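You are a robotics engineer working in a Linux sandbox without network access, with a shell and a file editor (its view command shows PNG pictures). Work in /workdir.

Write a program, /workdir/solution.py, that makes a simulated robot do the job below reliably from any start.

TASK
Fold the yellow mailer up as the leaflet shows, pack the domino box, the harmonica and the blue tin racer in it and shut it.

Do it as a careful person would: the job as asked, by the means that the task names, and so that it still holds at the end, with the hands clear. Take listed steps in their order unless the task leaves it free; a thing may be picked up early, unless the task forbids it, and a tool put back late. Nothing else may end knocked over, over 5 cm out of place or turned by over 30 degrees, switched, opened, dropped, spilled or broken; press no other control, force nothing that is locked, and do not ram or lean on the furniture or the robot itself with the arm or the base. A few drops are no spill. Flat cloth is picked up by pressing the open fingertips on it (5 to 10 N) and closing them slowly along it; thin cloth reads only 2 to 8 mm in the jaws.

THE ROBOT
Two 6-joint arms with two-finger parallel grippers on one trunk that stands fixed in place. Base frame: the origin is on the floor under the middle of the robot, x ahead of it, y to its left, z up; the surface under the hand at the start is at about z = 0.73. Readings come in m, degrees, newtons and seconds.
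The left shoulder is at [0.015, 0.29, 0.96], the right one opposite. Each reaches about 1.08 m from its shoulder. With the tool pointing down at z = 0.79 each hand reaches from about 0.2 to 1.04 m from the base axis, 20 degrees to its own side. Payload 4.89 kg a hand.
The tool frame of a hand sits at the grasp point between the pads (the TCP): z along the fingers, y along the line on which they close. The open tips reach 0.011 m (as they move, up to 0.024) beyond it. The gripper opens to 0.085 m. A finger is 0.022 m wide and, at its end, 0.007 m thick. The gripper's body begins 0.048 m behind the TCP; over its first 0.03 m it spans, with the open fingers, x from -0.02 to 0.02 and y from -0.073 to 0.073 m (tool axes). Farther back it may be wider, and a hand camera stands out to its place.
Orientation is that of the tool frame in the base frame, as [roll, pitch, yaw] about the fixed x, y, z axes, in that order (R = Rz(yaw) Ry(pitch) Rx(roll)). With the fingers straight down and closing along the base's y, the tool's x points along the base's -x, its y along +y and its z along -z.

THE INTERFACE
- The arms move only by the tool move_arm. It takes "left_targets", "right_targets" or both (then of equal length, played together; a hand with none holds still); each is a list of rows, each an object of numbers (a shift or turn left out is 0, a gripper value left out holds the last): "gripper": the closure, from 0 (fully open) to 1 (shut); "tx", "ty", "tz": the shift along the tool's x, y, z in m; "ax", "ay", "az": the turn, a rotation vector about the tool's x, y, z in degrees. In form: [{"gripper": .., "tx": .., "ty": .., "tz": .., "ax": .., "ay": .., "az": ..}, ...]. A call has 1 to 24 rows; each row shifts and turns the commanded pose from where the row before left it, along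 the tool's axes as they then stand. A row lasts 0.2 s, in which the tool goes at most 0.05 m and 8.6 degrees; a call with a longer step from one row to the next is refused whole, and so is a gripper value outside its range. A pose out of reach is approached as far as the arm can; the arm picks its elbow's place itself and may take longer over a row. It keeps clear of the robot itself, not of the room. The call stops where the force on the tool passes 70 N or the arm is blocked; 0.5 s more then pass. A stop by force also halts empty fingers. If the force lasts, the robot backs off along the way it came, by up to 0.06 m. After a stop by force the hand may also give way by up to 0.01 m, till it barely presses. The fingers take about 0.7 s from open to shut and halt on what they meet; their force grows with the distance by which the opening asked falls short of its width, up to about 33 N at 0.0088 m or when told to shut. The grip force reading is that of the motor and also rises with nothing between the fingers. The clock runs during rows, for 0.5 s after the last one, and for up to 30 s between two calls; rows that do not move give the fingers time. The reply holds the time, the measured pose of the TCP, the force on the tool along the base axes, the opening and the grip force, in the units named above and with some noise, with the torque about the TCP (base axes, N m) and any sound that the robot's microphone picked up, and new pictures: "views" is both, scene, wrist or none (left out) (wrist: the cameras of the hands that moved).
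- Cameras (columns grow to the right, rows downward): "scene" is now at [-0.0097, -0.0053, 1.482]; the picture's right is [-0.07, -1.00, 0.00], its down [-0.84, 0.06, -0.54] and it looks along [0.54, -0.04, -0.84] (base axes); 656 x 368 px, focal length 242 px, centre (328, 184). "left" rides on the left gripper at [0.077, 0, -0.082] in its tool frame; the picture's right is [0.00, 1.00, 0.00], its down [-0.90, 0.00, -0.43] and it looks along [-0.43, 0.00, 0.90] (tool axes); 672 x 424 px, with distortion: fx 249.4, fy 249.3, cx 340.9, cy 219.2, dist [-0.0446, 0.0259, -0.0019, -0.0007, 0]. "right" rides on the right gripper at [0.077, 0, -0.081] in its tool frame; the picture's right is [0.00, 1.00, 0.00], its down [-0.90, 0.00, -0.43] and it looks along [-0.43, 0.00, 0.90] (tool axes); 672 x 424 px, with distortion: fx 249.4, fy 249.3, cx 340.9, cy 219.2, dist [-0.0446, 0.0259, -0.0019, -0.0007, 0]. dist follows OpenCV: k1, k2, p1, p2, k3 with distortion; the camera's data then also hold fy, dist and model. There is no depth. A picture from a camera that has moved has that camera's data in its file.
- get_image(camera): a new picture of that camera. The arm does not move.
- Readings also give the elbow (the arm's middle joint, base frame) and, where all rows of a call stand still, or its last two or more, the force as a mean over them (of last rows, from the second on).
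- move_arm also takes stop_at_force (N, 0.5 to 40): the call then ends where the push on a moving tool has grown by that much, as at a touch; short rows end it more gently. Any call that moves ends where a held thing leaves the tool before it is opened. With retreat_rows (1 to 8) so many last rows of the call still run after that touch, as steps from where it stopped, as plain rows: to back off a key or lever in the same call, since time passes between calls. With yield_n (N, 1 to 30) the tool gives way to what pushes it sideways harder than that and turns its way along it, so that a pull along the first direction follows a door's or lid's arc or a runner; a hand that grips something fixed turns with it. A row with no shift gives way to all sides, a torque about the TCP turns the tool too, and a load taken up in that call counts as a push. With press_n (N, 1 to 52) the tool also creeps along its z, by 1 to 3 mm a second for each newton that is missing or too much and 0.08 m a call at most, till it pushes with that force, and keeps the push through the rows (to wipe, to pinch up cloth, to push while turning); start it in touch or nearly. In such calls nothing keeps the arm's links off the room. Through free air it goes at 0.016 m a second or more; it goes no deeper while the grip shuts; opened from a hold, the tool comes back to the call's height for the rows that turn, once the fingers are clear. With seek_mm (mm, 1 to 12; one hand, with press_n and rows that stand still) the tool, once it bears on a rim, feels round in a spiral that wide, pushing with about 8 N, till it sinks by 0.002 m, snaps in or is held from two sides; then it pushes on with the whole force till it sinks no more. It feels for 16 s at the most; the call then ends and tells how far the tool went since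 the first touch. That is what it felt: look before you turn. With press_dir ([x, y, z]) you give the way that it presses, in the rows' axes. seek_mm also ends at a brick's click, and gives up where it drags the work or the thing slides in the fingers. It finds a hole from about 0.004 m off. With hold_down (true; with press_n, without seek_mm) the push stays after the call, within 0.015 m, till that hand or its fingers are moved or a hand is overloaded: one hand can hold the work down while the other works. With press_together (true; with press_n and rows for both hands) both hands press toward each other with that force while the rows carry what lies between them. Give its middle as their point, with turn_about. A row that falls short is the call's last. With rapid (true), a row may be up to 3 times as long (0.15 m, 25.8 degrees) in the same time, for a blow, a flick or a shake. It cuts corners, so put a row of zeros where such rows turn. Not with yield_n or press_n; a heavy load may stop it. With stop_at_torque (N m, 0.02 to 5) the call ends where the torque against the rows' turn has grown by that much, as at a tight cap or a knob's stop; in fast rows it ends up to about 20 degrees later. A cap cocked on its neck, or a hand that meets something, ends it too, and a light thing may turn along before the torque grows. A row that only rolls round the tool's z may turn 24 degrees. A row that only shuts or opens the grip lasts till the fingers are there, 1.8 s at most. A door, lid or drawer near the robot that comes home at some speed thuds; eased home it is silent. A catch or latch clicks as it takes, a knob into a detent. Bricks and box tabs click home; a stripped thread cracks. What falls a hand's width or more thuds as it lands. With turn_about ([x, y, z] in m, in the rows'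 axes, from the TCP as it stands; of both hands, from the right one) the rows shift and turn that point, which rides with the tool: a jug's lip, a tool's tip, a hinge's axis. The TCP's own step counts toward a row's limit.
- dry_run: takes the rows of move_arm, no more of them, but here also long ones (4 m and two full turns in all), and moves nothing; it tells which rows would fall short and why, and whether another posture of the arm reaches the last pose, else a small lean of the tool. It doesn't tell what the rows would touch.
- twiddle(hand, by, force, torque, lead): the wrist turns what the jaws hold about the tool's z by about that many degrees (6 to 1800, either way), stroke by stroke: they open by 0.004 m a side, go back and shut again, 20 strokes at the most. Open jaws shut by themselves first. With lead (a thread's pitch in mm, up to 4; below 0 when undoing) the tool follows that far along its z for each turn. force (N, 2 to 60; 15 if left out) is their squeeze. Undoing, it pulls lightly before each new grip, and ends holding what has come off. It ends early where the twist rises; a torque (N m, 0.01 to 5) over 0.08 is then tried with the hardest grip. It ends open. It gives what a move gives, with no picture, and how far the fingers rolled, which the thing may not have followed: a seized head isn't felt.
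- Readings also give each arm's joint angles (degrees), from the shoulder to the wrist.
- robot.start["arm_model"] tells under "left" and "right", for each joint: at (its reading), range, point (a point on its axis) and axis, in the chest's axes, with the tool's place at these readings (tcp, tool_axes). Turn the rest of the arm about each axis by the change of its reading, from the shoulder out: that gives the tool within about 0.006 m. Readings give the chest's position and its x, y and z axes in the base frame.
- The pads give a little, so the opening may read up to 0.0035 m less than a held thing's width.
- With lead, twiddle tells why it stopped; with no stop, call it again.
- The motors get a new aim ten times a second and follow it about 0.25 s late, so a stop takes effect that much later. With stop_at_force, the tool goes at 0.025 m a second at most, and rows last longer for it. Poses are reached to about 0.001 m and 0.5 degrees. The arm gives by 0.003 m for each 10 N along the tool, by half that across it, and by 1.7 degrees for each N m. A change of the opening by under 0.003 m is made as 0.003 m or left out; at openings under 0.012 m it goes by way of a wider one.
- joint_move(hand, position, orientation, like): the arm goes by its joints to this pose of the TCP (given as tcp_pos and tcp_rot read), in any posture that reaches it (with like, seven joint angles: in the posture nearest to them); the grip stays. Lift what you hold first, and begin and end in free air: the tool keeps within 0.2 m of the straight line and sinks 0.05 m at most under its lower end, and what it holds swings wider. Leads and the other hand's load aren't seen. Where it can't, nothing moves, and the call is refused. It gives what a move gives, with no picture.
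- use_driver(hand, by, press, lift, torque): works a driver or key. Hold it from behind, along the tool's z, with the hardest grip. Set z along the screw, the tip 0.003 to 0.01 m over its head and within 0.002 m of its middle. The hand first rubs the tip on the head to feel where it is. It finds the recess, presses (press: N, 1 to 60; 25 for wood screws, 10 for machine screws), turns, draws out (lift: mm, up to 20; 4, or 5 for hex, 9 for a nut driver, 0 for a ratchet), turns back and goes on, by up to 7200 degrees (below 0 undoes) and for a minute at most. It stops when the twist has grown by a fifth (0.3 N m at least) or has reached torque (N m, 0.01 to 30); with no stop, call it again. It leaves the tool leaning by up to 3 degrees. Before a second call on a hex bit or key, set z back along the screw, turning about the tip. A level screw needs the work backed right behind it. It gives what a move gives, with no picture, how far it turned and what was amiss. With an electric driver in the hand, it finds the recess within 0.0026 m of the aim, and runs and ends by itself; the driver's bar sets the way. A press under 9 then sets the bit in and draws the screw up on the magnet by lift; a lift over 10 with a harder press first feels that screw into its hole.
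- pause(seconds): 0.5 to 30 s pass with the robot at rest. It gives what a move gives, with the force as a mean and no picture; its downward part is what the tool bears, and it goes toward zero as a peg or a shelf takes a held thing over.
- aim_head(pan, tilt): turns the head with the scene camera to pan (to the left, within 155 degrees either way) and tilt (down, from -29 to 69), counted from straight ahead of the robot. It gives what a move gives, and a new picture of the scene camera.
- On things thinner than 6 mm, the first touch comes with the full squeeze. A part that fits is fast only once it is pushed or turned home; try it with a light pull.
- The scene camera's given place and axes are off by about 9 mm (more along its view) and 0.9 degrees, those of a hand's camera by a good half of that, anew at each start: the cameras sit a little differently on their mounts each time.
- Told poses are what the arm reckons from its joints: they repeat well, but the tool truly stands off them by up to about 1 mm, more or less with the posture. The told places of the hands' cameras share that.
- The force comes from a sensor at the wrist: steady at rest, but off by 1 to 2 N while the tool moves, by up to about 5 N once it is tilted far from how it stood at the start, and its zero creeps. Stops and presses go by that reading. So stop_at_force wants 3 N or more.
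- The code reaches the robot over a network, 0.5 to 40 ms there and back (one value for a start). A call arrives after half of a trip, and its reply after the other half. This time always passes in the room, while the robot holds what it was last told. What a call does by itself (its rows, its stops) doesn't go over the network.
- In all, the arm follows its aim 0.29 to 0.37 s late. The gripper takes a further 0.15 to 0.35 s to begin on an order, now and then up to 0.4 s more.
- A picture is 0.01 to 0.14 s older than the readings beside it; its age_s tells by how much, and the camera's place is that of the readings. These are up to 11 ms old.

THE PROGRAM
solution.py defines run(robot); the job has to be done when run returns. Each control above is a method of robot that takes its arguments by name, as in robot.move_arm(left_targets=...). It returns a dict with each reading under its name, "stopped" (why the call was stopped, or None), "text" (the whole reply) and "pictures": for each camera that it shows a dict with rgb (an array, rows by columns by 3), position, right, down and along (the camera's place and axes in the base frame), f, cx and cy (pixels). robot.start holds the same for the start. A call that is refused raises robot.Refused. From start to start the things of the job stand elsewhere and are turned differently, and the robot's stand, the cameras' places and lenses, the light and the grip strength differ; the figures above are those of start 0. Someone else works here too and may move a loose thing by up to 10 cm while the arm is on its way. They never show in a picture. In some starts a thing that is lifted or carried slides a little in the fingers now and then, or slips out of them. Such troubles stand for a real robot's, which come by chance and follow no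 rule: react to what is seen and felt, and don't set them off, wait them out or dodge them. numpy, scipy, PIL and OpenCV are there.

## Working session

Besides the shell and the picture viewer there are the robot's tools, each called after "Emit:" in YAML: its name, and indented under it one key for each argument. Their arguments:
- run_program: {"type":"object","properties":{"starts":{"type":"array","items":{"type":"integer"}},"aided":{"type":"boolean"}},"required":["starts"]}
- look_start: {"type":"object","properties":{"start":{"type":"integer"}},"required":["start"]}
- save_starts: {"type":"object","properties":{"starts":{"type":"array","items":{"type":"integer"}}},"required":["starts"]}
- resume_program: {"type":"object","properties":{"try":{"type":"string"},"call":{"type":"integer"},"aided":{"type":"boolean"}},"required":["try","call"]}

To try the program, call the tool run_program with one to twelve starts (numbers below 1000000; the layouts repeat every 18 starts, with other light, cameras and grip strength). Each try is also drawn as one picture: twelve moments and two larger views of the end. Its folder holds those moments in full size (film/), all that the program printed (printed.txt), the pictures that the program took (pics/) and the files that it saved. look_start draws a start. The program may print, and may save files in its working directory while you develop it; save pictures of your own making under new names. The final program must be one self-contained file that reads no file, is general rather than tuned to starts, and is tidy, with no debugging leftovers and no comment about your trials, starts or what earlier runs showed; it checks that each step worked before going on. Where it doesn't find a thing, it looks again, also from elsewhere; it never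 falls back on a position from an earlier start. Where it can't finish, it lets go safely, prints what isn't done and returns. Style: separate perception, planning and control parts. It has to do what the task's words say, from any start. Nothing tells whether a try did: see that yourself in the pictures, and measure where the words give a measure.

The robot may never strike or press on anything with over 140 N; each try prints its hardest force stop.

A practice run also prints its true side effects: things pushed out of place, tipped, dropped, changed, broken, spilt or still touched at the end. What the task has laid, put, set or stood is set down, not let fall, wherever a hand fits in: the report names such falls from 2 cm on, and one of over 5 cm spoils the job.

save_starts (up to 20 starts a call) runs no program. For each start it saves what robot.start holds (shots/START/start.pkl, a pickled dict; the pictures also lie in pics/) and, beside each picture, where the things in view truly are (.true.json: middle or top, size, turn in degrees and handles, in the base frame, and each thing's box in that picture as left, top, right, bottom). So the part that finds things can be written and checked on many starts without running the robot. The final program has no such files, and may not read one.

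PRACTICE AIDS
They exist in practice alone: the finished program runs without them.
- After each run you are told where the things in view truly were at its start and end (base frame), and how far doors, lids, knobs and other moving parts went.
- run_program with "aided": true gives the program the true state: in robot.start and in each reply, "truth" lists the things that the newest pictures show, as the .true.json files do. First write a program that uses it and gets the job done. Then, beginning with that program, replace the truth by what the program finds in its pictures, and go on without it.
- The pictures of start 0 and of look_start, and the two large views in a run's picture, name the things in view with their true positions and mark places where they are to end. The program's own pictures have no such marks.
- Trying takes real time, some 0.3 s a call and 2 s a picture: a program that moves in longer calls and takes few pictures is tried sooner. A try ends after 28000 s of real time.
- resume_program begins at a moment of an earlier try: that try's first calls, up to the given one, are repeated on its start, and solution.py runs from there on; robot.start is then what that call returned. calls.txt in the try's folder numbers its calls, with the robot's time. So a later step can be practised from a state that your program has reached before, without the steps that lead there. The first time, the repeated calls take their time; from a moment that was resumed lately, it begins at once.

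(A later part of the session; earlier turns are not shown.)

```bash
cd /workdir; cat src/g_job.py
```

```text
# ---------------------------------------------------------------- the job

def sweep(crease, likeliest, low, high):
    return [{crease: angle} for angle in (likeliest, *range(low, high + 1, 12))]


def wall_states(side, *triples):
    return [dict(zip((('outer', side), ('top', side), ('inner', side)), triple)) for triple in triples]


LOOSE_WALLS = (40, 1, 30), (0, 0, 0), (0, 0, 34), (20, 0, 32), (45, 5, 48), (48, 12, 72), (52, 37, 78), (52, 52, 74), (70, 60, 80)


class Job:
    """Each step acts, and is followed by a check that tells from new pictures whether it is done."""

    def __init__(self, robot):
        self.rig, self.eyes, self.room = Rig(robot), Eyes(robot), None
        self.angles, self.sightings, self.first_places, self.loose = {}, {}, {}, set()
        self.margin = self.attempt = 0

    def steps(self):
        def sided(text, act, check, sides):
            return [(text.format(HANDS[side]), partial(act, side), partial(check, side)) for side in sides]

        return [('finding the blank', self.survey, lambda: self.room is not None),
                ('the front wall', self.front, self.front_is_up),
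                ('lifting the lid', self.swing, self.lid_is_lifted),
                ('the back wall', self.back, self.back_is_up),
                *sided('the {} ears', self.ears, self.ears_are_in, (1, -1)),
                *sided('the {} side wall', self.wall, self.wall_is_locked, (-1, 1)),
                *[(f'packing the {thing.name}', partial(self.pack, thing), partial(self.is_packed, thing)) for thing in THINGS],
                ('checking the contents', self.repack, lambda: self.amiss() is None),
                *sided('the {} wing', self.wing, self.wing_is_in, (1, -1)),
                ('the tuck flap', self.tuck, self.tuck_is_in),
                ('shutting the lid', self.shut, self.is_shut)]

    def run(self):
        steps = self.steps()
        for number, (text, act, check) in enumerate(steps):
            if not self.carry_out(text, act, check):
                print('Not done:', ', '.join(step[0] for step in steps[number:]))
                return
        print('The mailer is folded, packed and shut.')

    def carry_out(self, text, act, check):
        self.margin = 0
        for self.attempt in range(6):
            self.guarded(text, act)
            if self.guarded(text, check):
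                return True
        return False

    def guarded(self, text, action):
        """Runs an action. If it fails, both hands let go and back off."""
        try:
            return action()
        except Failed as failure:
            print(f'{text}: {failure}')
            self.margin += failure.margin
            for hand in sorted(self.rig.pair(1), key=Hand.opening, reverse=True):
                with suppress(Failed):
                    withdraw(hand)

    # ------------------------------------------------------------ looking and getting ready

    def hands(self):
        """Both hands, each in the frame of its own side; the one that reaches farther across comes first."""
        return sorted((self.rig.pair(arm)[0] for arm in HANDS), key=lambda hand: hand.aim()[0][0])

    def park(self):
        for hand in self.hands():
            hand.wait_at(*PARK)

    def overview(self):
        """A picture of the table with both arms out of the way, and with the head turned anew for each attempt."""
        for hand in self.hands():
            retire(hand)
        pan, tilt = ((0, 55), (15, 52), (-15, 52))[self.attempt % 3]
        self.rig.robot.aim_head(pan=pan, tilt=tilt)
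        return self.eyes.look('scene')[0]

    def survey(self):
        """Finds the blank and what stands round it, and how the cameras sit."""
        for mount in self.eyes.mounts.values():
            mount[:] = 0
        views = [self.overview()]
        frame = find_blank(views[0])
        if frame is None:
            raise Failed('it is not to be seen')
        self.rig.frame = frame
        self.park()
        views += self.eyes.look('left', 'right')
        self.rig.frame = fit(views, search(views[1:], frame, Shape({}), 44, 6), {}, cameras=MOUNT_ERRORS)[0]
        for arm in HANDS:
            self.rig.pair(arm)[0].fly(vec(150, 110, 190), lean(0, 0, 35))
        views += self.eyes.look('left', 'right')
        self.rig.frame = fit(views, self.rig.frame, {}, cameras=MOUNT_ERRORS)[0]
        self.park()
        first, last = (recognise(scene, self.rig.frame, {}, [{}], ())[0] for scene in (views[:1], self.eyes.look('scene')))
        if first.gap(last) > 6 or misfit(views, self.rig.frame, {})[0] > ASTRAY:
            raise Failed('the pictures of it do not agree')
        self.room = Room(views[0], self.rig.frame)
        self.sight_things(views[0])

    def sight_things(self, view):
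        """Notes where a picture from the head clearly shows things on the mat."""
        for thing in sorted(THINGS, key=lambda thing: thing.least):
            place = find_thing(view, thing._replace(least=thing.least + 0.1), vec(560, 0, TABLE + BOARD), 560,
                               lambda places: self.room.at(self.room.support, places) > 0)
            if place:
                self.sightings[thing.name] = place
                self.first_places.setdefault(thing.name, place)

    def inspect(self, states=({},), creases=()):
        """Looks at the mailer with both hands off it."""
        self.park()
        self.rig.frame, self.angles = recognise(self.eyes.look(), self.rig.frame, self.angles, states, creases)

    def glance(self, camera):
        """Looks at the mailer from the head and from an idle hand. Tells how far it has moved."""
        old = self.rig.frame
        self.rig.frame, _ = recognise(self.eyes.look('scene', camera), old, self.angles, [{}], ())
        return old.gap(self.rig.frame)

    def settle(self, name):
        """Slides the mailer, if need be, to where a stage can be worked. Returns the working and the holding hand."""
        stages = list(STAGES.values())[list(STAGES).index(name):]
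        for _ in range(4):
            places = Places(self.rig.frame, self.room)
            side = places.side_for(stages[0], self.margin)
            flat = self.angle('front') < 60
            move, arm = (None, None) if side else places.best(stages, TOW_FLAT if flat else TOW_WALL, self.margin)
            if move is None:
                break
            worker, other = self.rig.pair(arm)
            self.park()
            retire(other)
            tow(worker, flat, *move * (arm, 1, arm))
            self.rig.frame = self.rig.frame.moved(*move)
            self.inspect()
        places = Places(self.rig.frame, self.room)
        side = side or places.side_for(stages[0], 0) or places.side_for(stages[0], LEAST_SPARE)
        if not side:
            raise Failed('there is no place within reach to work on the mailer')
        return self.rig.pair(side)

    def hold_down(self, holder, pose, push=(0, 0), force=40):
        """Holds the mailer, and makes sure that it still lies where it was seen."""
        hold(holder, pose, push, force)
        if self.glance(HANDS[-holder.arm]) > 10:
            raise Failed('the mailer has been moved')

    def angle(self, crease):
        return self.angles.get(crease, 0)

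    def lid_angle(self):
        return self.angle('back') + self.angle('lid')

    # ------------------------------------------------------------ folding the box

    def front(self):
        worker, holder = self.settle('front')
        self.hold_down(holder, HOLD_BEHIND, (0, -12), 45)
        if self.angle('front') < 28:
            pry(worker, FRONT_FLAP)
        push_front(worker, 154.5 + 3 * (self.angle('front') > 70))
        self.angles.update({('ear', side, -1): -35 for side in HANDS})
        unhold(holder)

    def front_is_up(self):
        self.inspect(sweep('front', 90, 0, 120), ['front'])
        return self.angle('front') > 80

    def swing(self):
        worker, holder = self.settle('swing')
        self.hold_down(holder, HOLD_LID, (0, 12), 45)
        if self.angle('flap') < 28:
            pry(worker, TUCK_FLAP)
        scoop(worker, TUCK_FLAP.crease, V, 58, swinging_lid(0)[1])
        unhold(holder)
        hold(holder, HOLD_SIDE, force=45)
        swing_lid(worker)
        unhold(holder)

    def lid_is_lifted(self):
        states = [{'back': back, 'lid': 0, 'flap': flap} for back in (71, 0, 12, 24, 36, 48, 60) for flap in (5, 42)]
        self.inspect(states, ['back', 'lid', 'flap'])
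        return self.angle('back') > 55

    def back(self):
        worker, holder = self.settle('back')
        self.hold_down(holder, HOLD_UNDER_LID, (0, 6), 45)
        push_back(worker, 159 + 2 * (self.angle('lid') < -25))
        self.angles.update({('ear', side, 1): -40 for side in HANDS})
        unhold(holder)

    def back_is_up(self):
        self.inspect([{'back': back, 'lid': lid} for back in (88, 71) for lid in (-42, -20, 0)], ['back', 'lid', 'flap'])
        return self.angle('back') > 79

    def ears(self, side):
        worker, holder = self.settle(('ears', side))
        self.hold_down(holder, HOLD_FLOOR)
        for end in (-1, 1):
            if self.angle(('ear', side, end)) < 80:
                push_ear(worker, end)
        unhold(holder)

    def ears_are_in(self, side):
        self.inspect([{('ear', side, -1): front, ('ear', side, 1): back} for front in (90, 25, -35) for back in (90, 25, -40)],
                     ['front', 'back'])
        return min(self.angle(('ear', side, end)) for end in (-1, 1)) > 80

    def wall(self, side):
        worker, holder = self.settle(('wall', side))
        self.hold_down(holder, HOLD_FLOOR, (7, 0))
        outer, top, inner = (self.angle((part, side)) for part in ('outer', 'top', 'inner'))
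        if outer < 30:
            if inner < 25:
                pry(worker, SIDE_FLAP)
            scoop(worker, vec(175.3, 0, 0), U, 64, UPRIGHT)
            raise_side(worker)
        if outer + top + inner < 120:
            roll_side(worker)
        else:
            gather_side(worker, outer)
        turn_side_down(worker)
        lock_side(worker)
        unhold(holder)

    def wall_is_locked(self, side):
        locked, *loose = wall_states(side, (90, 90, 90), *LOOSE_WALLS)
        self.inspect([locked, *loose], ['front', 'back', ('outer', side), ('top', side)])
        if self.angle(('outer', side)) < 82:
            return False
        self.angles.update(locked)
        return True

    # ------------------------------------------------------------ packing

    def hand_for(self, thing, place):
        """The hand on a thing's side of the mailer, and the most upright pose in which it reaches round the thing."""
        p, along = self.rig.frame.from_base(place.origin), place.yaw - self.rig.frame.yaw
        hand = Hand(self.rig, 1 if p[0] > -150 else -1, 1)
        if in_box(p):
            return hand, gripping(p, off_wall(p, wrap(along + 90, 180) - 90, thing.grip), thing.grip)
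        home = bearing(hand.shoulder() - p)
        for tilt in (0, -6, 6, -12, 12, -18, 18, -24, 24):
            pose = gripping(p, lean(tilt, home, home + wrap(along - home, 180)), thing.grip)
            if hand.spare(pose, shifted(pose, W * 170)) > -8:
                return hand, pose
        raise Failed('it lies out of reach')

    def find_in_box(self, thing):
        (hand, other), frame = self.rig.pair(1), self.rig.frame
        other.wait_at(*ASIDE)
        travel(hand, *OVER_BOX, 60)
        hand.wait(0.5)
        view = self.eyes.look(hand.name)[0]
        place = find_thing(view, thing._replace(metal=False), frame.to_base(W * (MAT + CARD)), 90,
                           lambda places: (abs(frame.from_base(places)[..., :2]) < (84, 50)).all(-1))
        return place_by_end(view, thing, place, -frame.axes[:, 1]) if place and thing.metal else place

    def find_on_table(self, thing, guess, height, radius):
        hand, pose = self.hand_for(thing, guess)
        self.rig.pair(hand.arm)[1].wait_at(*ASIDE)
        travel(hand, *backed(pose, height), min(thing.width + 26, 85))
        hand.wait(0.5)
        view = self.eyes.look(hand.name)[0]
        place = find_thing(view, thing, guess.origin, radius, lambda places: ~in_box(self.rig.frame.from_base(places)))
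        return place and ground(view, thing, place)

    def find(self, thing):
        """Looks for a thing where it was last, in the box, where the things stood at first, and then all over the table."""
        def near(*guesses):
            guesses = [guess for guess in guesses if guess and not in_box(self.rig.frame.from_base(guess.origin))]
            return next(filter(None, (self.find_on_table(thing, guess, 170, 160) for guess in guesses)), None)

        last = self.sightings.get(thing.name) if self.attempt % 3 < 2 else None
        place = last and (near(last) or self.find_in_box(thing)) or near(*self.first_places.values())
        if not place:
            self.sight_things(self.overview())
            place = near(self.sightings.get(thing.name)) or self.find_in_box(thing)
        if not place:
            raise Failed('it is not to be seen')
        return place

    def pinpoint(self, thing):
        """A thing's frame, on the table once two looks from different places agree on it."""
        place = self.find(thing)
        for _ in range(4):
            self.sightings[thing.name] = guess = place
            if in_box(self.rig.frame.from_base(guess.origin)):
                return guess
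            place = self.find_on_table(thing, guess, 75, 45) or self.find(thing)
            if np.linalg.norm(place.origin - guess.origin) < 9:
                return place
        raise Failed('the pictures of it do not agree')

    def pack(self, thing):
        self.settle('pack')
        place = self.pinpoint(thing)
        inside = in_box(self.rig.frame.from_base(place.origin))
        hand, pose = self.hand_for(thing, place)
        travel(hand, *backed(pose, 90 if inside else 70))
        try:
            pick(hand, pose, min(thing.width + (14 if inside else 26), 85), 95 if inside else 55)
            self.loose.add(thing.name)
            self.carry(hand, thing, pose)
            self.loose.remove(thing.name)
        finally:
            x, y, _ = self.rig.measured(hand.name)[0]
            self.sightings[thing.name] = Frame(x, y, place.yaw, TABLE + BOARD)

    def carry(self, hand, thing, origin):
        """Takes a thing that a hand holds into the box, or else back to where it came from."""
        origin = hand.to_base(*origin)[:2]
        try:
            travel(hand, *backed(stowing(thing), 90), carrying=True)
            self.glance(HANDS[-hand.arm])
            stow(hand, stowing(thing))
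        except Failed:
            if hand.opening() > 12:
                travel(hand, *backed(hand.from_base(*origin), 90), carrying=True)
                lower(hand, hand.from_base(*origin))
                let_go(hand)
            raise

    def is_packed(self, thing):
        """A thing that was dropped does not count at once, even where it fell well: it is to be set down anew."""
        if thing.name in self.loose:
            self.loose.remove(thing.name)
            return False
        last = self.sightings.get(thing.name)
        place = last and np.linalg.norm(last.origin - self.rig.frame.origin) < 200 and self.find_in_box(thing)
        return place and is_stowed(thing, self.rig.frame.from_base(corners(thing, place)))

    def amiss(self):
        return next((thing for thing in THINGS if not self.is_packed(thing)), None)

    def repack(self):
        thing = self.attempt and self.amiss()
        if thing:
            self.pack(thing)

    # ------------------------------------------------------------ shutting

    def wing(self, side):
        self.inspect(creases=['lid'])
        worker, holder = self.settle(('wing', side))
        self.hold_down(holder, HOLD_RIM, (4, 0), 28)
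        fold_wing(worker, self.lid_angle(), max(self.angle(('wing', side)), 28), 149 + 4 * (self.angle(('wing', side)) > 60))
        unhold(holder)

    def wing_is_in(self, side):
        self.inspect(sweep(('wing', side), 87, 0, 108), [('wing', side), 'lid'])
        return self.angle(('wing', side)) > 76

    def tuck(self):
        worker, holder = self.settle('lid')
        self.hold_down(holder, HOLD_RIM, (4, 0), 28)
        fold_tuck(worker, self.lid_angle(), max(self.angle('flap'), 28))
        self.angles['flap'] = 57
        unhold(holder)

    def tuck_is_in(self):
        self.inspect([{'lid': lid} for lid in (-44, -34)], ['flap', 'lid'])
        return self.angle('flap') > 44

    def shut(self):
        worker, holder = self.settle('lid')
        self.hold_down(holder, HOLD_RIM, (4, 0), 28)
        if self.lid_angle() < 150:
            shut_lid(worker, self.lid_angle())
        else:
            worker.fly(*astride(on_lid(158, 48) + W * 50, 20, 85))
        press_lid(worker)
        unhold(holder)

    def is_shut(self):
        shut = {'lid': 90, 'flap': 90, ('wing', -1): 90, ('wing', 1): 90}
        self.inspect([shut, *[{**shut, 'lid': lid} for lid in (83, 76, 69)], *[{'lid': lid, 'flap': 60} for lid in range(-48, 85, 6)]])
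        return self.angle('lid') == 90
```

```bash
cd /workdir; cat src/a_base.py src/c_see.py src/e_control.py
```

```text
"""Folds a roll-end mailer, packs three things in it and shuts it.

Lengths are in mm and angles in degrees. The mailer's frame has its origin on the table under the middle of the
box's floor, U to the right, V toward the lid and W up. A hand's pose is that of the tip of its shut fingers.
"""
import re
from collections import namedtuple
from contextlib import suppress
from functools import partial

import cv2
import numpy as np
from scipy.ndimage import map_coordinates
from scipy.optimize import least_squares
from scipy.spatial.transform import Rotation

U, V, W = np.eye(3)
HANDS = {-1: 'left', 1: 'right'}
TABLE = 730.0
TIP = 24.0


class Failed(Exception):
    """A step did not come off. The margin is how many mm more room the arms are to have in the next attempt."""
    margin = 0


class Stopped(Failed):
    """The robot stopped a move."""
    margin = 5


class OutOfReach(Failed):
    """An arm could not take a pose."""
    margin = 12


# ---------------------------------------------------------------- geometry

def sind(a):
    return np.sin(np.radians(a))


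def cosd(a):
    return np.cos(np.radians(a))


def vec(*values):
    return np.array(values, float)


def unit(v):
    return np.asarray(v, float) / np.linalg.norm(v)


def turn(axis, angle):
    return Rotation.from_rotvec(np.asarray(axis, float) * angle, degrees=True).as_matrix()


def turn_between(a, b):
    """The rotation vector, in the axes of a, that takes orientation a to b."""
    return Rotation.from_matrix(a.T @ b).as_rotvec(degrees=True)


def bearing(v):
    return np.degrees(np.arctan2(v[1], v[0]))


def wrap(angle, period=360):
    return (angle + period / 2) % period - period / 2


def lean(tilt, toward, camera):
    """A hand that points down, its body tilted to the bearing toward and its camera at the bearing camera."""
    x = vec(cosd(camera), sind(camera), 0)
    return turn([-sind(toward), cosd(toward), 0], tilt) @ np.column_stack([x, np.cross(-W, x), -W])


class Frame:
    """An upright frame on the table."""

    def __init__(self, x, y, yaw, z=TABLE):
        self.origin, self.yaw, self.axes = vec(x, y, z), yaw, turn(W, yaw)

    def to_base(self, p):
        return np.asarray(p, float) @ self.axes.T + self.origin

    def from_base(self, p):
        return (np.asarray(p, float) - self.origin) @ self.axes

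    def gap(self, other):
        """How far apart two frames put a point 10 cm from the origin, at the most."""
        return np.linalg.norm(self.origin - other.origin) + 100 * abs(sind(self.yaw - other.yaw))

    def moved(self, du, dv, dyaw=0.0, dw=0.0):
        x, y, z = self.to_base([du, dv, dw])
        return Frame(x, y, self.yaw + dyaw, z)


# ---------------------------------------------------------------- perception: the mailer and the table

MOUNT_ERRORS = {'scene': (9, 9, 14, 1, 1, 1), 'left': (5, 5, 8, 0.6, 0.6, 0.6), 'right': (5, 5, 8, 0.6, 0.6, 0.6)}
ASTRAY = 25


def sample(image, pixels):
    """An image's values at pixels, and 0 outside it."""
    flat = np.nan_to_num(pixels, nan=-9).reshape(-1, 2)
    return map_coordinates(image, flat.T[::-1], order=1).reshape(pixels.shape[:-1])


class View:
    """A picture with the camera that took it. The mount is the camera's error: a shift and a turn in its own axes."""

    def __init__(self, camera, picture, mount):
        self.camera, self.mount, self.rgb = camera, mount, picture['rgb'].astype(np.float32)
        self.position = 1000 * np.array(picture['position'])
        self.axes = np.array([picture[axis] for axis in ('right', 'down', 'along')])
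        self.focal, self.centre = vec(picture['f'], picture.get('fy', picture['f'])), vec(picture['cx'], picture['cy'])
        self.distortion = picture.get('dist', np.zeros(5))
        red, green, blue = cv2.GaussianBlur(self.rgb, (0, 0), 0.7).transpose(2, 0, 1)
        self.warmth = red - blue
        self.yellow = np.clip((self.warmth / (red + green + blue + 20) - 0.2) / 0.07, 0, 1) * (green > 0.55 * red)
        self.green = ((green - red) / (red + green + blue + 110) > 0.042) & (green > blue)

    def project(self, points, mount=None):
        """The pixels that show points of the base frame."""
        mount = self.mount if mount is None else mount
        x, y, z = np.moveaxis(((points - self.position) @ self.axes.T - mount[:3]) @ turn(mount[3:], 1), -1, 0)
        z = np.maximum(z, 0.35 * np.hypot(x, y) + 1e-6)
        x, y = x / z, y / z
        (k1, k2, p1, p2, k3), r = self.distortion, x * x + y * y
        radial = 1 + r * (k1 + r * (k2 + r * k3))
        bent = x * radial + 2 * p1 * x * y + p2 * (r + 2 * x * x), y * radial + p1 * (r + 2 * y * y) + 2 * p2 * x * y
        return np.stack(bent, -1) * self.focal + self.centre

    def shows(self, pixels, margin=4):
        return ((pixels >= margin) & (pixels < vec(*self.yellow.shape[::-1]) - margin)).all(-1)

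    def cover(self, frame, shape):
        """The pixels that the mailer covers."""
        mask = np.zeros(self.yellow.shape, np.uint8)
        for slab in shape.slabs:
            cv2.fillPoly(mask, [np.int32(self.project(frame.to_base(slab)) * 16)], 1, shift=4)
        return mask

    def silhouette(self, frame, shape):
        """The edge points that stand against the background: their numbers, their faces, pixels and normals."""
        eye = frame.from_base(self.position) - shape.edge
        across = np.cross(eye, np.cross(shape.faces, shape.outward))
        across /= np.linalg.norm(across, axis=1, keepdims=True)
        across *= np.sign((across * shape.outward).sum(1, keepdims=True))
        face = np.sign((across * shape.faces).sum(1, keepdims=True)) * CARD / 2
        points = shape.edge + face * shape.faces
        pixels = self.project(frame.to_base(points))
        along = self.project(frame.to_base(points + np.cross(shape.faces, shape.outward))) - pixels
        normals = along[:, ::-1] * (1, -1) / (np.linalg.norm(along, axis=1, keepdims=True) + 1e-9)
        normals *= np.sign(((self.project(frame.to_base(points + across)) - pixels) * normals).sum(1, keepdims=True))
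        mask = self.cover(frame, shape).astype(np.float32)
        free = sample(mask, pixels[:, None] + normals[:, None] * vec(2, 4, 6)[:, None]).max(1) < 0.1
        numbers = np.flatnonzero(free & self.shows(pixels, 8))
        return numbers, face[numbers], pixels[numbers], normals[numbers]

    def edges(self, pixels, normals, reach):
        """How far along their normals yellow card ends, nearest to pixels; nan where it does not."""
        steps = np.arange(-reach - 4, reach + 4.1, 0.5)
        line = pixels[:, None] + normals[:, None] * steps[:, None]
        yellow, warmth = sample(self.yellow, line), sample(self.warmth, line)
        ends = (yellow[:, 2:-14] + yellow[:, 4:-12] > 1.4) & (yellow[:, 12:-4] + yellow[:, 14:-2] < 0.6)
        ends &= (yellow[:, 7:-9] >= 0.5) & (yellow[:, 8:-8] < 0.5) & self.shows(line[:, 8:-8])
        at = np.where(ends, np.abs(steps[8:-8]), 99).argmin(1)[:, None] + np.arange(2, 14)
        fall = np.maximum(-np.diff(np.take_along_axis(warmth, at, 1)), 0) ** 2 + 1e-6
        return np.where(ends.any(1), (fall * (steps[at][:, 1:] - 0.25)).sum(1) / fall.sum(1), np.nan)


def search(views, frame, shape, radius, swing):
    """The frame within a radius and a swing of the given one in which the shape best covers what is yellow."""
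    shifts = np.arange(-radius, radius + 1, radius / 11)
    grid = np.stack(np.meshgrid(shifts, shifts, 0), -1).reshape(-1, 1, 3)
    yaws = np.arange(-swing, swing + 0.1, min(swing / 4, 7.5))
    scores = np.zeros((len(yaws), len(grid)))
    for view in views:
        numbers = view.silhouette(frame, shape)[0][::3]
        ring = shape.edge[numbers] + 14 * shape.outward[numbers]
        points = np.vstack([shape.inside[::2], ring])
        weights = np.r_[np.ones(len(points) - len(ring)), -np.ones(len(ring))]
        for score, yaw in zip(scores, yaws):
            pixels = view.project(frame.to_base(points @ turn(W, yaw).T + grid))
            score += sample(view.yellow, pixels) @ weights
    best_yaw, best = np.unravel_index(scores.argmax(), scores.shape)
    return frame.moved(*grid[best, 0, :2], yaws[best_yaw])


def fit(views, frame, angles, creases=(), cameras=(), reaches=(12, 6, 3, 3)):
    """Fits the mailer's frame, the angles of some creases and the mounts of some cameras to the edges in the views.

    Returns the frame, the angles and the share of the silhouette that lies on an edge. The mounts change in place.
    """
    mounts = {view.camera: view.mount for view in views}
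    spreads = np.r_[30, 30, 10, [8] * len(creases), np.ravel([MOUNT_ERRORS[camera] for camera in cameras])]
    limits = np.r_[[np.inf] * 3, [16] * len(creases), [np.inf] * 6 * len(cameras)]

    def unpack(x):
        found = {**angles, **{name: angles.get(name, 0) + change for name, change in zip(creases, x[3:])}}
        return frame.moved(*x[:3]), found, {**mounts, **dict(zip(cameras, x[3 + len(creases):].reshape(-1, 6)))}

    def errors(x):
        place, found, mount = unpack(x)
        form = Shape(found) if creases else shape
        misses = [((view.project(place.to_base(form.edge[numbers] + face * form.faces[numbers]), mount[view.camera])
                    - pixels) * normals).sum(1) for view, numbers, face, pixels, normals in matches]
        return np.concatenate([*misses, x / spreads])

    x = np.r_[np.zeros(3 + len(creases)), np.ravel([mounts[camera] for camera in cameras])]
    for reach in reaches:
        place, found, _ = unpack(x)
        shape, matches, expected = Shape(found), [], 0
        for view in views:
            numbers, face, pixels, normals = view.silhouette(place, shape)
            offsets = view.edges(pixels, normals, reach)
            seen = np.isfinite(offsets)
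            matches.append((view, numbers[seen], face[seen], (pixels + normals * offsets[:, None])[seen], normals[seen]))
            expected += len(numbers)
        result = least_squares(errors, x, bounds=(-limits, limits), loss='cauchy', f_scale=reach / 4, x_scale=spreads, max_nfev=15)
        x = result.x
        for camera in cameras:
            mounts[camera][:] = unpack(x)[2][camera]
    return *unpack(x)[:2], (np.abs(result.fun[:-len(x)]) < 1.5).sum() / max(expected, 1)


def misfit(views, frame, angles):
    """The areas, in cm2, in which the views show the mat where the mailer should be, and yellow where it should not."""
    shape, areas = Shape(angles), np.zeros(2)
    for view in views:
        cover, scale = view.cover(frame, shape), np.linalg.norm(view.position - frame.origin) / view.focal[0] / 10
        areas += scale ** 2 * vec((view.green & cv2.erode(cover, None)).sum(), view.yellow[cv2.dilate(cover, None) == 0].sum())
    return areas


def recognise(views, frame, angles, states, creases):
    """Tells in which of some states the mailer is, the first being the likeliest, and fits its frame and some creases."""
    def likeliest(place):
        costs = [misfit(views, place, {**angles, **state}).sum() + 4 * (state is not states[0]) for state in states]
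        return fit(views, place, {**angles, **states[np.argmin(costs)]}, creases)[:2]

    found = [likeliest(frame)]
    if misfit(views, *found[0])[0] > ASTRAY:
        for guess in ({**angles, **states[0]}, angles):
            shape = Shape(guess)
            found.append(likeliest(search(views, search(views, frame, shape, 130, 45), shape, 22, 8)))
    best = min(found, key=lambda candidate: misfit(views, *candidate).sum())
    if misfit(views, *best)[0] > 4 * ASTRAY:
        raise Failed('the mailer does not look as it should')
    return best


def table_map(view, image, level=0.0):
    """An image of a view as seen from above, with a pixel for each 4 mm of the table, and those pixels' places."""
    places = np.stack(np.meshgrid(np.arange(100, 1200, 4.0), np.arange(-800, 800, 4.0), TABLE + level, indexing='ij'), -1)[:, :, 0]
    pixels = view.project(places).astype(np.float32)
    return cv2.remap(image.astype(np.float32), pixels, None, cv2.INTER_LINEAR), places


def find_blank(view):
    """The frame of the flat blank, or None."""
    yellow, places = table_map(view, view.yellow)
    count, labels, stats, _ = cv2.connectedComponentsWithStats(cv2.erode(np.uint8(yellow > 0.5), np.ones((3, 3))))
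    if count < 2:
        return None
    x, y, _ = places[labels == 1 + stats[1:, cv2.CC_STAT_AREA].argmax()].mean(0)
    flat = Shape({})
    frame = search([view], search([view], Frame(x, y, -90), flat, 110, 180), flat, 22, 8)
    frame, _, share = fit([view], frame, {}, reaches=(5, 3))
    return frame if share > 0.3 else None


class Eyes:
    """Takes pictures, and keeps what is known of how the cameras sit."""

    def __init__(self, robot):
        self.robot, self.mounts = robot, {camera: np.zeros(6) for camera in MOUNT_ERRORS}

    def look(self, *cameras):
        return [View(camera, self.robot.get_image(camera=camera)['pictures'][camera], self.mounts[camera])
                for camera in cameras or self.mounts]


class Room:
    """Where the mat is and what else stands on it, as distances over the table."""

    def __init__(self, view, frame):
        green, places = table_map(view, view.green)
        blank = table_map(view, view.cover(frame, Shape({})))[0] > 0.5
        green = cv2.morphologyEx(np.uint8(green > 0.5), cv2.MORPH_CLOSE, np.ones((3, 3)))
        free = cv2.morphologyEx(green, cv2.MORPH_OPEN, np.ones((4, 4))) | cv2.dilate(np.uint8(blank), np.ones((7, 7)))
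        labels = cv2.connectedComponents(free)[1]
        corners = cv2.findNonZero(green * (labels == np.median(labels[blank])))
        if corners is None:
            raise Failed('the mat under the mailer is not to be seen')
        mat = cv2.fillConvexPoly(np.zeros_like(green), cv2.convexHull(corners), 1)
        taken = cv2.morphologyEx(cv2.erode(mat, np.ones((5, 5))) * (1 - free), cv2.MORPH_OPEN, np.ones((4, 4)))
        self.corner = places[0, 0]
        self.support, self.space = (4 * cv2.distanceTransform(mask, cv2.DIST_L2, 5) for mask in (mat, 1 - taken))

    def at(self, distances, points):
        return sample(distances, (points - self.corner)[..., 1::-1] / 4)


# ---------------------------------------------------------------- control: the hands

STIFFNESS = 2.9


class Rig:
    """The robot, its last readings, the poses last asked of its hands, and the mailer's frame."""

    def __init__(self, robot):
        self.robot, self.reply, self.frame, self.clicks = robot, robot.start, Frame(450, 0, -90), 0
        self.aims = {name: self.measured(name) for name in HANDS.values()}
        self.tares = {name: np.zeros(3) for name in HANDS.values()}

    def pair(self, side):
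        """The hand on a side, and the other one, both moved as if that side were the right."""
        return Hand(self, side, side), Hand(self, -side, side)

    def measured(self, name):
        R = Rotation.from_euler('xyz', self.reply[name + '_tcp_rot'], degrees=True).as_matrix()
        return 1000 * np.array(self.reply[name + '_tcp_pos']) + R[:, 2] * TIP, R

    def force(self, name):
        return np.array(self.reply[name + '_contact_force']) - self.tares[name]

    def cut(self, name, stops, step, angle):
        """Cuts the way through stops, each (point, orientation, opening or None), into short steps."""
        (p, R), steps = self.aims[name], []
        for new_p, new_R, opening in stops:
            twist = turn_between(R, new_R)
            count = max(1, int(np.ceil(max(np.linalg.norm(new_p - p) / step, np.linalg.norm(twist) / angle) - 1e-6)))
            steps += [(p + (new_p - p) * k / count, R @ turn(twist, k / count), opening) for k in range(1, count + 1)]
            p, R = new_p, new_R
        return steps

    def play(self, name, steps, **options):
        """Plays steps in one call. Tells why it was stopped, if it was."""
        (p, R), rows = self.aims[name], []
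        for new_p, new_R, opening in steps:
            shift = R.T @ (new_p - new_R[:, 2] * TIP - p + R[:, 2] * TIP) / 1000
            rows.append(dict(zip(('tx', 'ty', 'tz', 'ax', 'ay', 'az'), map(float, (*shift, *turn_between(R, new_R))))))
            if opening is not None:
                rows[-1]['gripper'] = float(np.clip(1 - opening / 85, 0, 1))
            p, R = new_p, new_R
        try:
            self.reply = self.robot.move_arm(**{name + '_targets': rows}, **options)
        except self.robot.Refused as refusal:
            raise Failed(f'a move was refused: {refusal}')
        self.aims[name] = p, R
        self.clicks += self.reply['text'].count('click')
        if self.reply['stopped']:
            self.aims = {hand: self.measured(hand) for hand in self.aims}
        return self.reply['stopped']

    def follow(self, name, stops, step=44.0, angle=8.5, carrying=False, **options):
        """Moves a hand through stops of the base frame. Tells whether a touch that was asked for ended the move.

        A stop takes the pressure off the other hand too, so that is put back.
        """
        steps, other = self.cut(name, stops, step, angle), next(hand for hand in self.aims if hand != name)
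        resting = self.aims[other]
        while steps:
            stopped = self.play(name, steps[:24], **options)
            if stopped:
                lost = 'left the tool' in stopped
                if lost and carrying:
                    raise Failed('it slipped from the fingers')
                if not lost and 'stop_at_force' not in options:
                    raise Stopped(stopped)
                if np.linalg.norm(self.aims[other][0] - resting[0]) > 3:
                    self.follow(other, [(*resting, None)], step=5)
                if not lost:
                    return True
                row = re.search(r'row (\d+)', stopped)
                steps = self.cut(name, steps[int(row.group(1)) - 1 if row else 0:], step, angle)
                continue
            steps = steps[24:]
            if self.lags(name):
                self.play(name, [(*self.aims[name], None)] * 2)
            if self.lags(name):
                self.aims[name] = self.measured(name)
                raise OutOfReach(f'the {name} hand fell short')
        return False

    def lags(self, name):
        (p, R), (aim, aim_R), load = self.measured(name), self.aims[name], np.linalg.norm(self.force(name))
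        return np.linalg.norm(p - aim) > 9 + load / 1.5 or np.linalg.norm(turn_between(R, aim_R)) > 4 + load / 8

    def wait(self, seconds):
        self.reply = self.robot.pause(seconds=seconds)


class Hand:
    """The left (-1) or right (1) hand, moved in the mailer's frame (side 1) or in its mirror image (side -1)."""

    def __init__(self, rig, arm, side):
        self.rig, self.arm, self.name = rig, arm, HANDS[arm]
        self.mirror, self.flip = vec(side, 1, 1), vec(1, side, 1)

    def to_base(self, p, R, opening=None):
        frame = self.rig.frame
        return frame.to_base(p * self.mirror), frame.axes @ (self.mirror[:, None] * R * self.flip), opening

    def from_base(self, p, R):
        frame = self.rig.frame
        return frame.from_base(p) * self.mirror, self.mirror[:, None] * (frame.axes.T @ R) * self.flip

    def pose(self):
        return self.from_base(*self.rig.measured(self.name))

    def aim(self):
        return self.from_base(*self.rig.aims[self.name])

    def force(self):
        return self.rig.force(self.name) @ self.rig.frame.axes * self.mirror

    def opening(self):
        return 1000 * self.rig.reply[self.name + '_gripper_width']

    def shoulder(self):
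        return self.from_base(SHOULDER * (1, -self.arm, 1), UPRIGHT)[0]

    def spare(self, *poses):
        return min(Posture(self.arm, *self.to_base(*pose)[:2]).spare for pose in poses)

    def go(self, *stops, **options):
        return self.rig.follow(self.name, [self.to_base(*stop) for stop in stops], **options)

    def grip(self, opening):
        self.go((*self.aim(), opening), self.aim(), self.aim())

    def swing(self, p, R, opening=None):
        """Stops on a straight line to a pose, along which the wrist rolls the way that keeps it from its stop."""
        def split(point, axes):
            axis = np.cross(-W, axes[:, 2])
            tilt = axis / max(np.linalg.norm(axis), 1e-9) * np.degrees(np.arccos(np.clip(-axes[2, 2], -1, 1)))
            home = back + wrap(bearing(self.shoulder() - point + WRIST * axes[:, 2]) - back)
            return np.r_[point, tilt, home + wrap(bearing(turn(tilt, -1) @ axes[:, 0]) - home)]

        back = bearing(self.shoulder() - p)
        a, b = split(*self.aim()), split(np.asarray(p, float), R)
        count = int(max(np.linalg.norm(b[:3] - a[:3]) / 43, np.linalg.norm(b[3:] - a[3:]) / 8.2)) + 1
        return [(x[:3], turn(x[3:6], 1) @ lean(0, 0, x[6]), opening) for x in np.linspace(a, b, count + 1)[1:]]

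    def fly(self, p, R, opening=None, then=()):
        self.arrive(*self.swing(p, R, opening), *then)

    def wait_at(self, p, R):
        if np.linalg.norm(self.aim()[0] - p) > 10:
            self.fly(p, R, 0)

    def arrive(self, *stops, **options):
        """Moves through free air, and at the end takes the readings as the hand's aim and as its zero of force."""
        self.go(*stops, stops[-1], stops[-1], stops[-1], **options)
        self.rig.aims[self.name] = self.rig.measured(self.name)
        self.rig.tares[self.name] = np.array(self.rig.reply[self.name + '_contact_force'])

    def feel(self, *stops, force=12, **options):
        """Moves through what should be free air, and stops at a touch."""
        if self.go(*stops, step=5, stop_at_force=force, **options):
            raise Failed(f'the {self.name} hand met something on its way')

    def wait(self, seconds):
        self.rig.wait(seconds)
```

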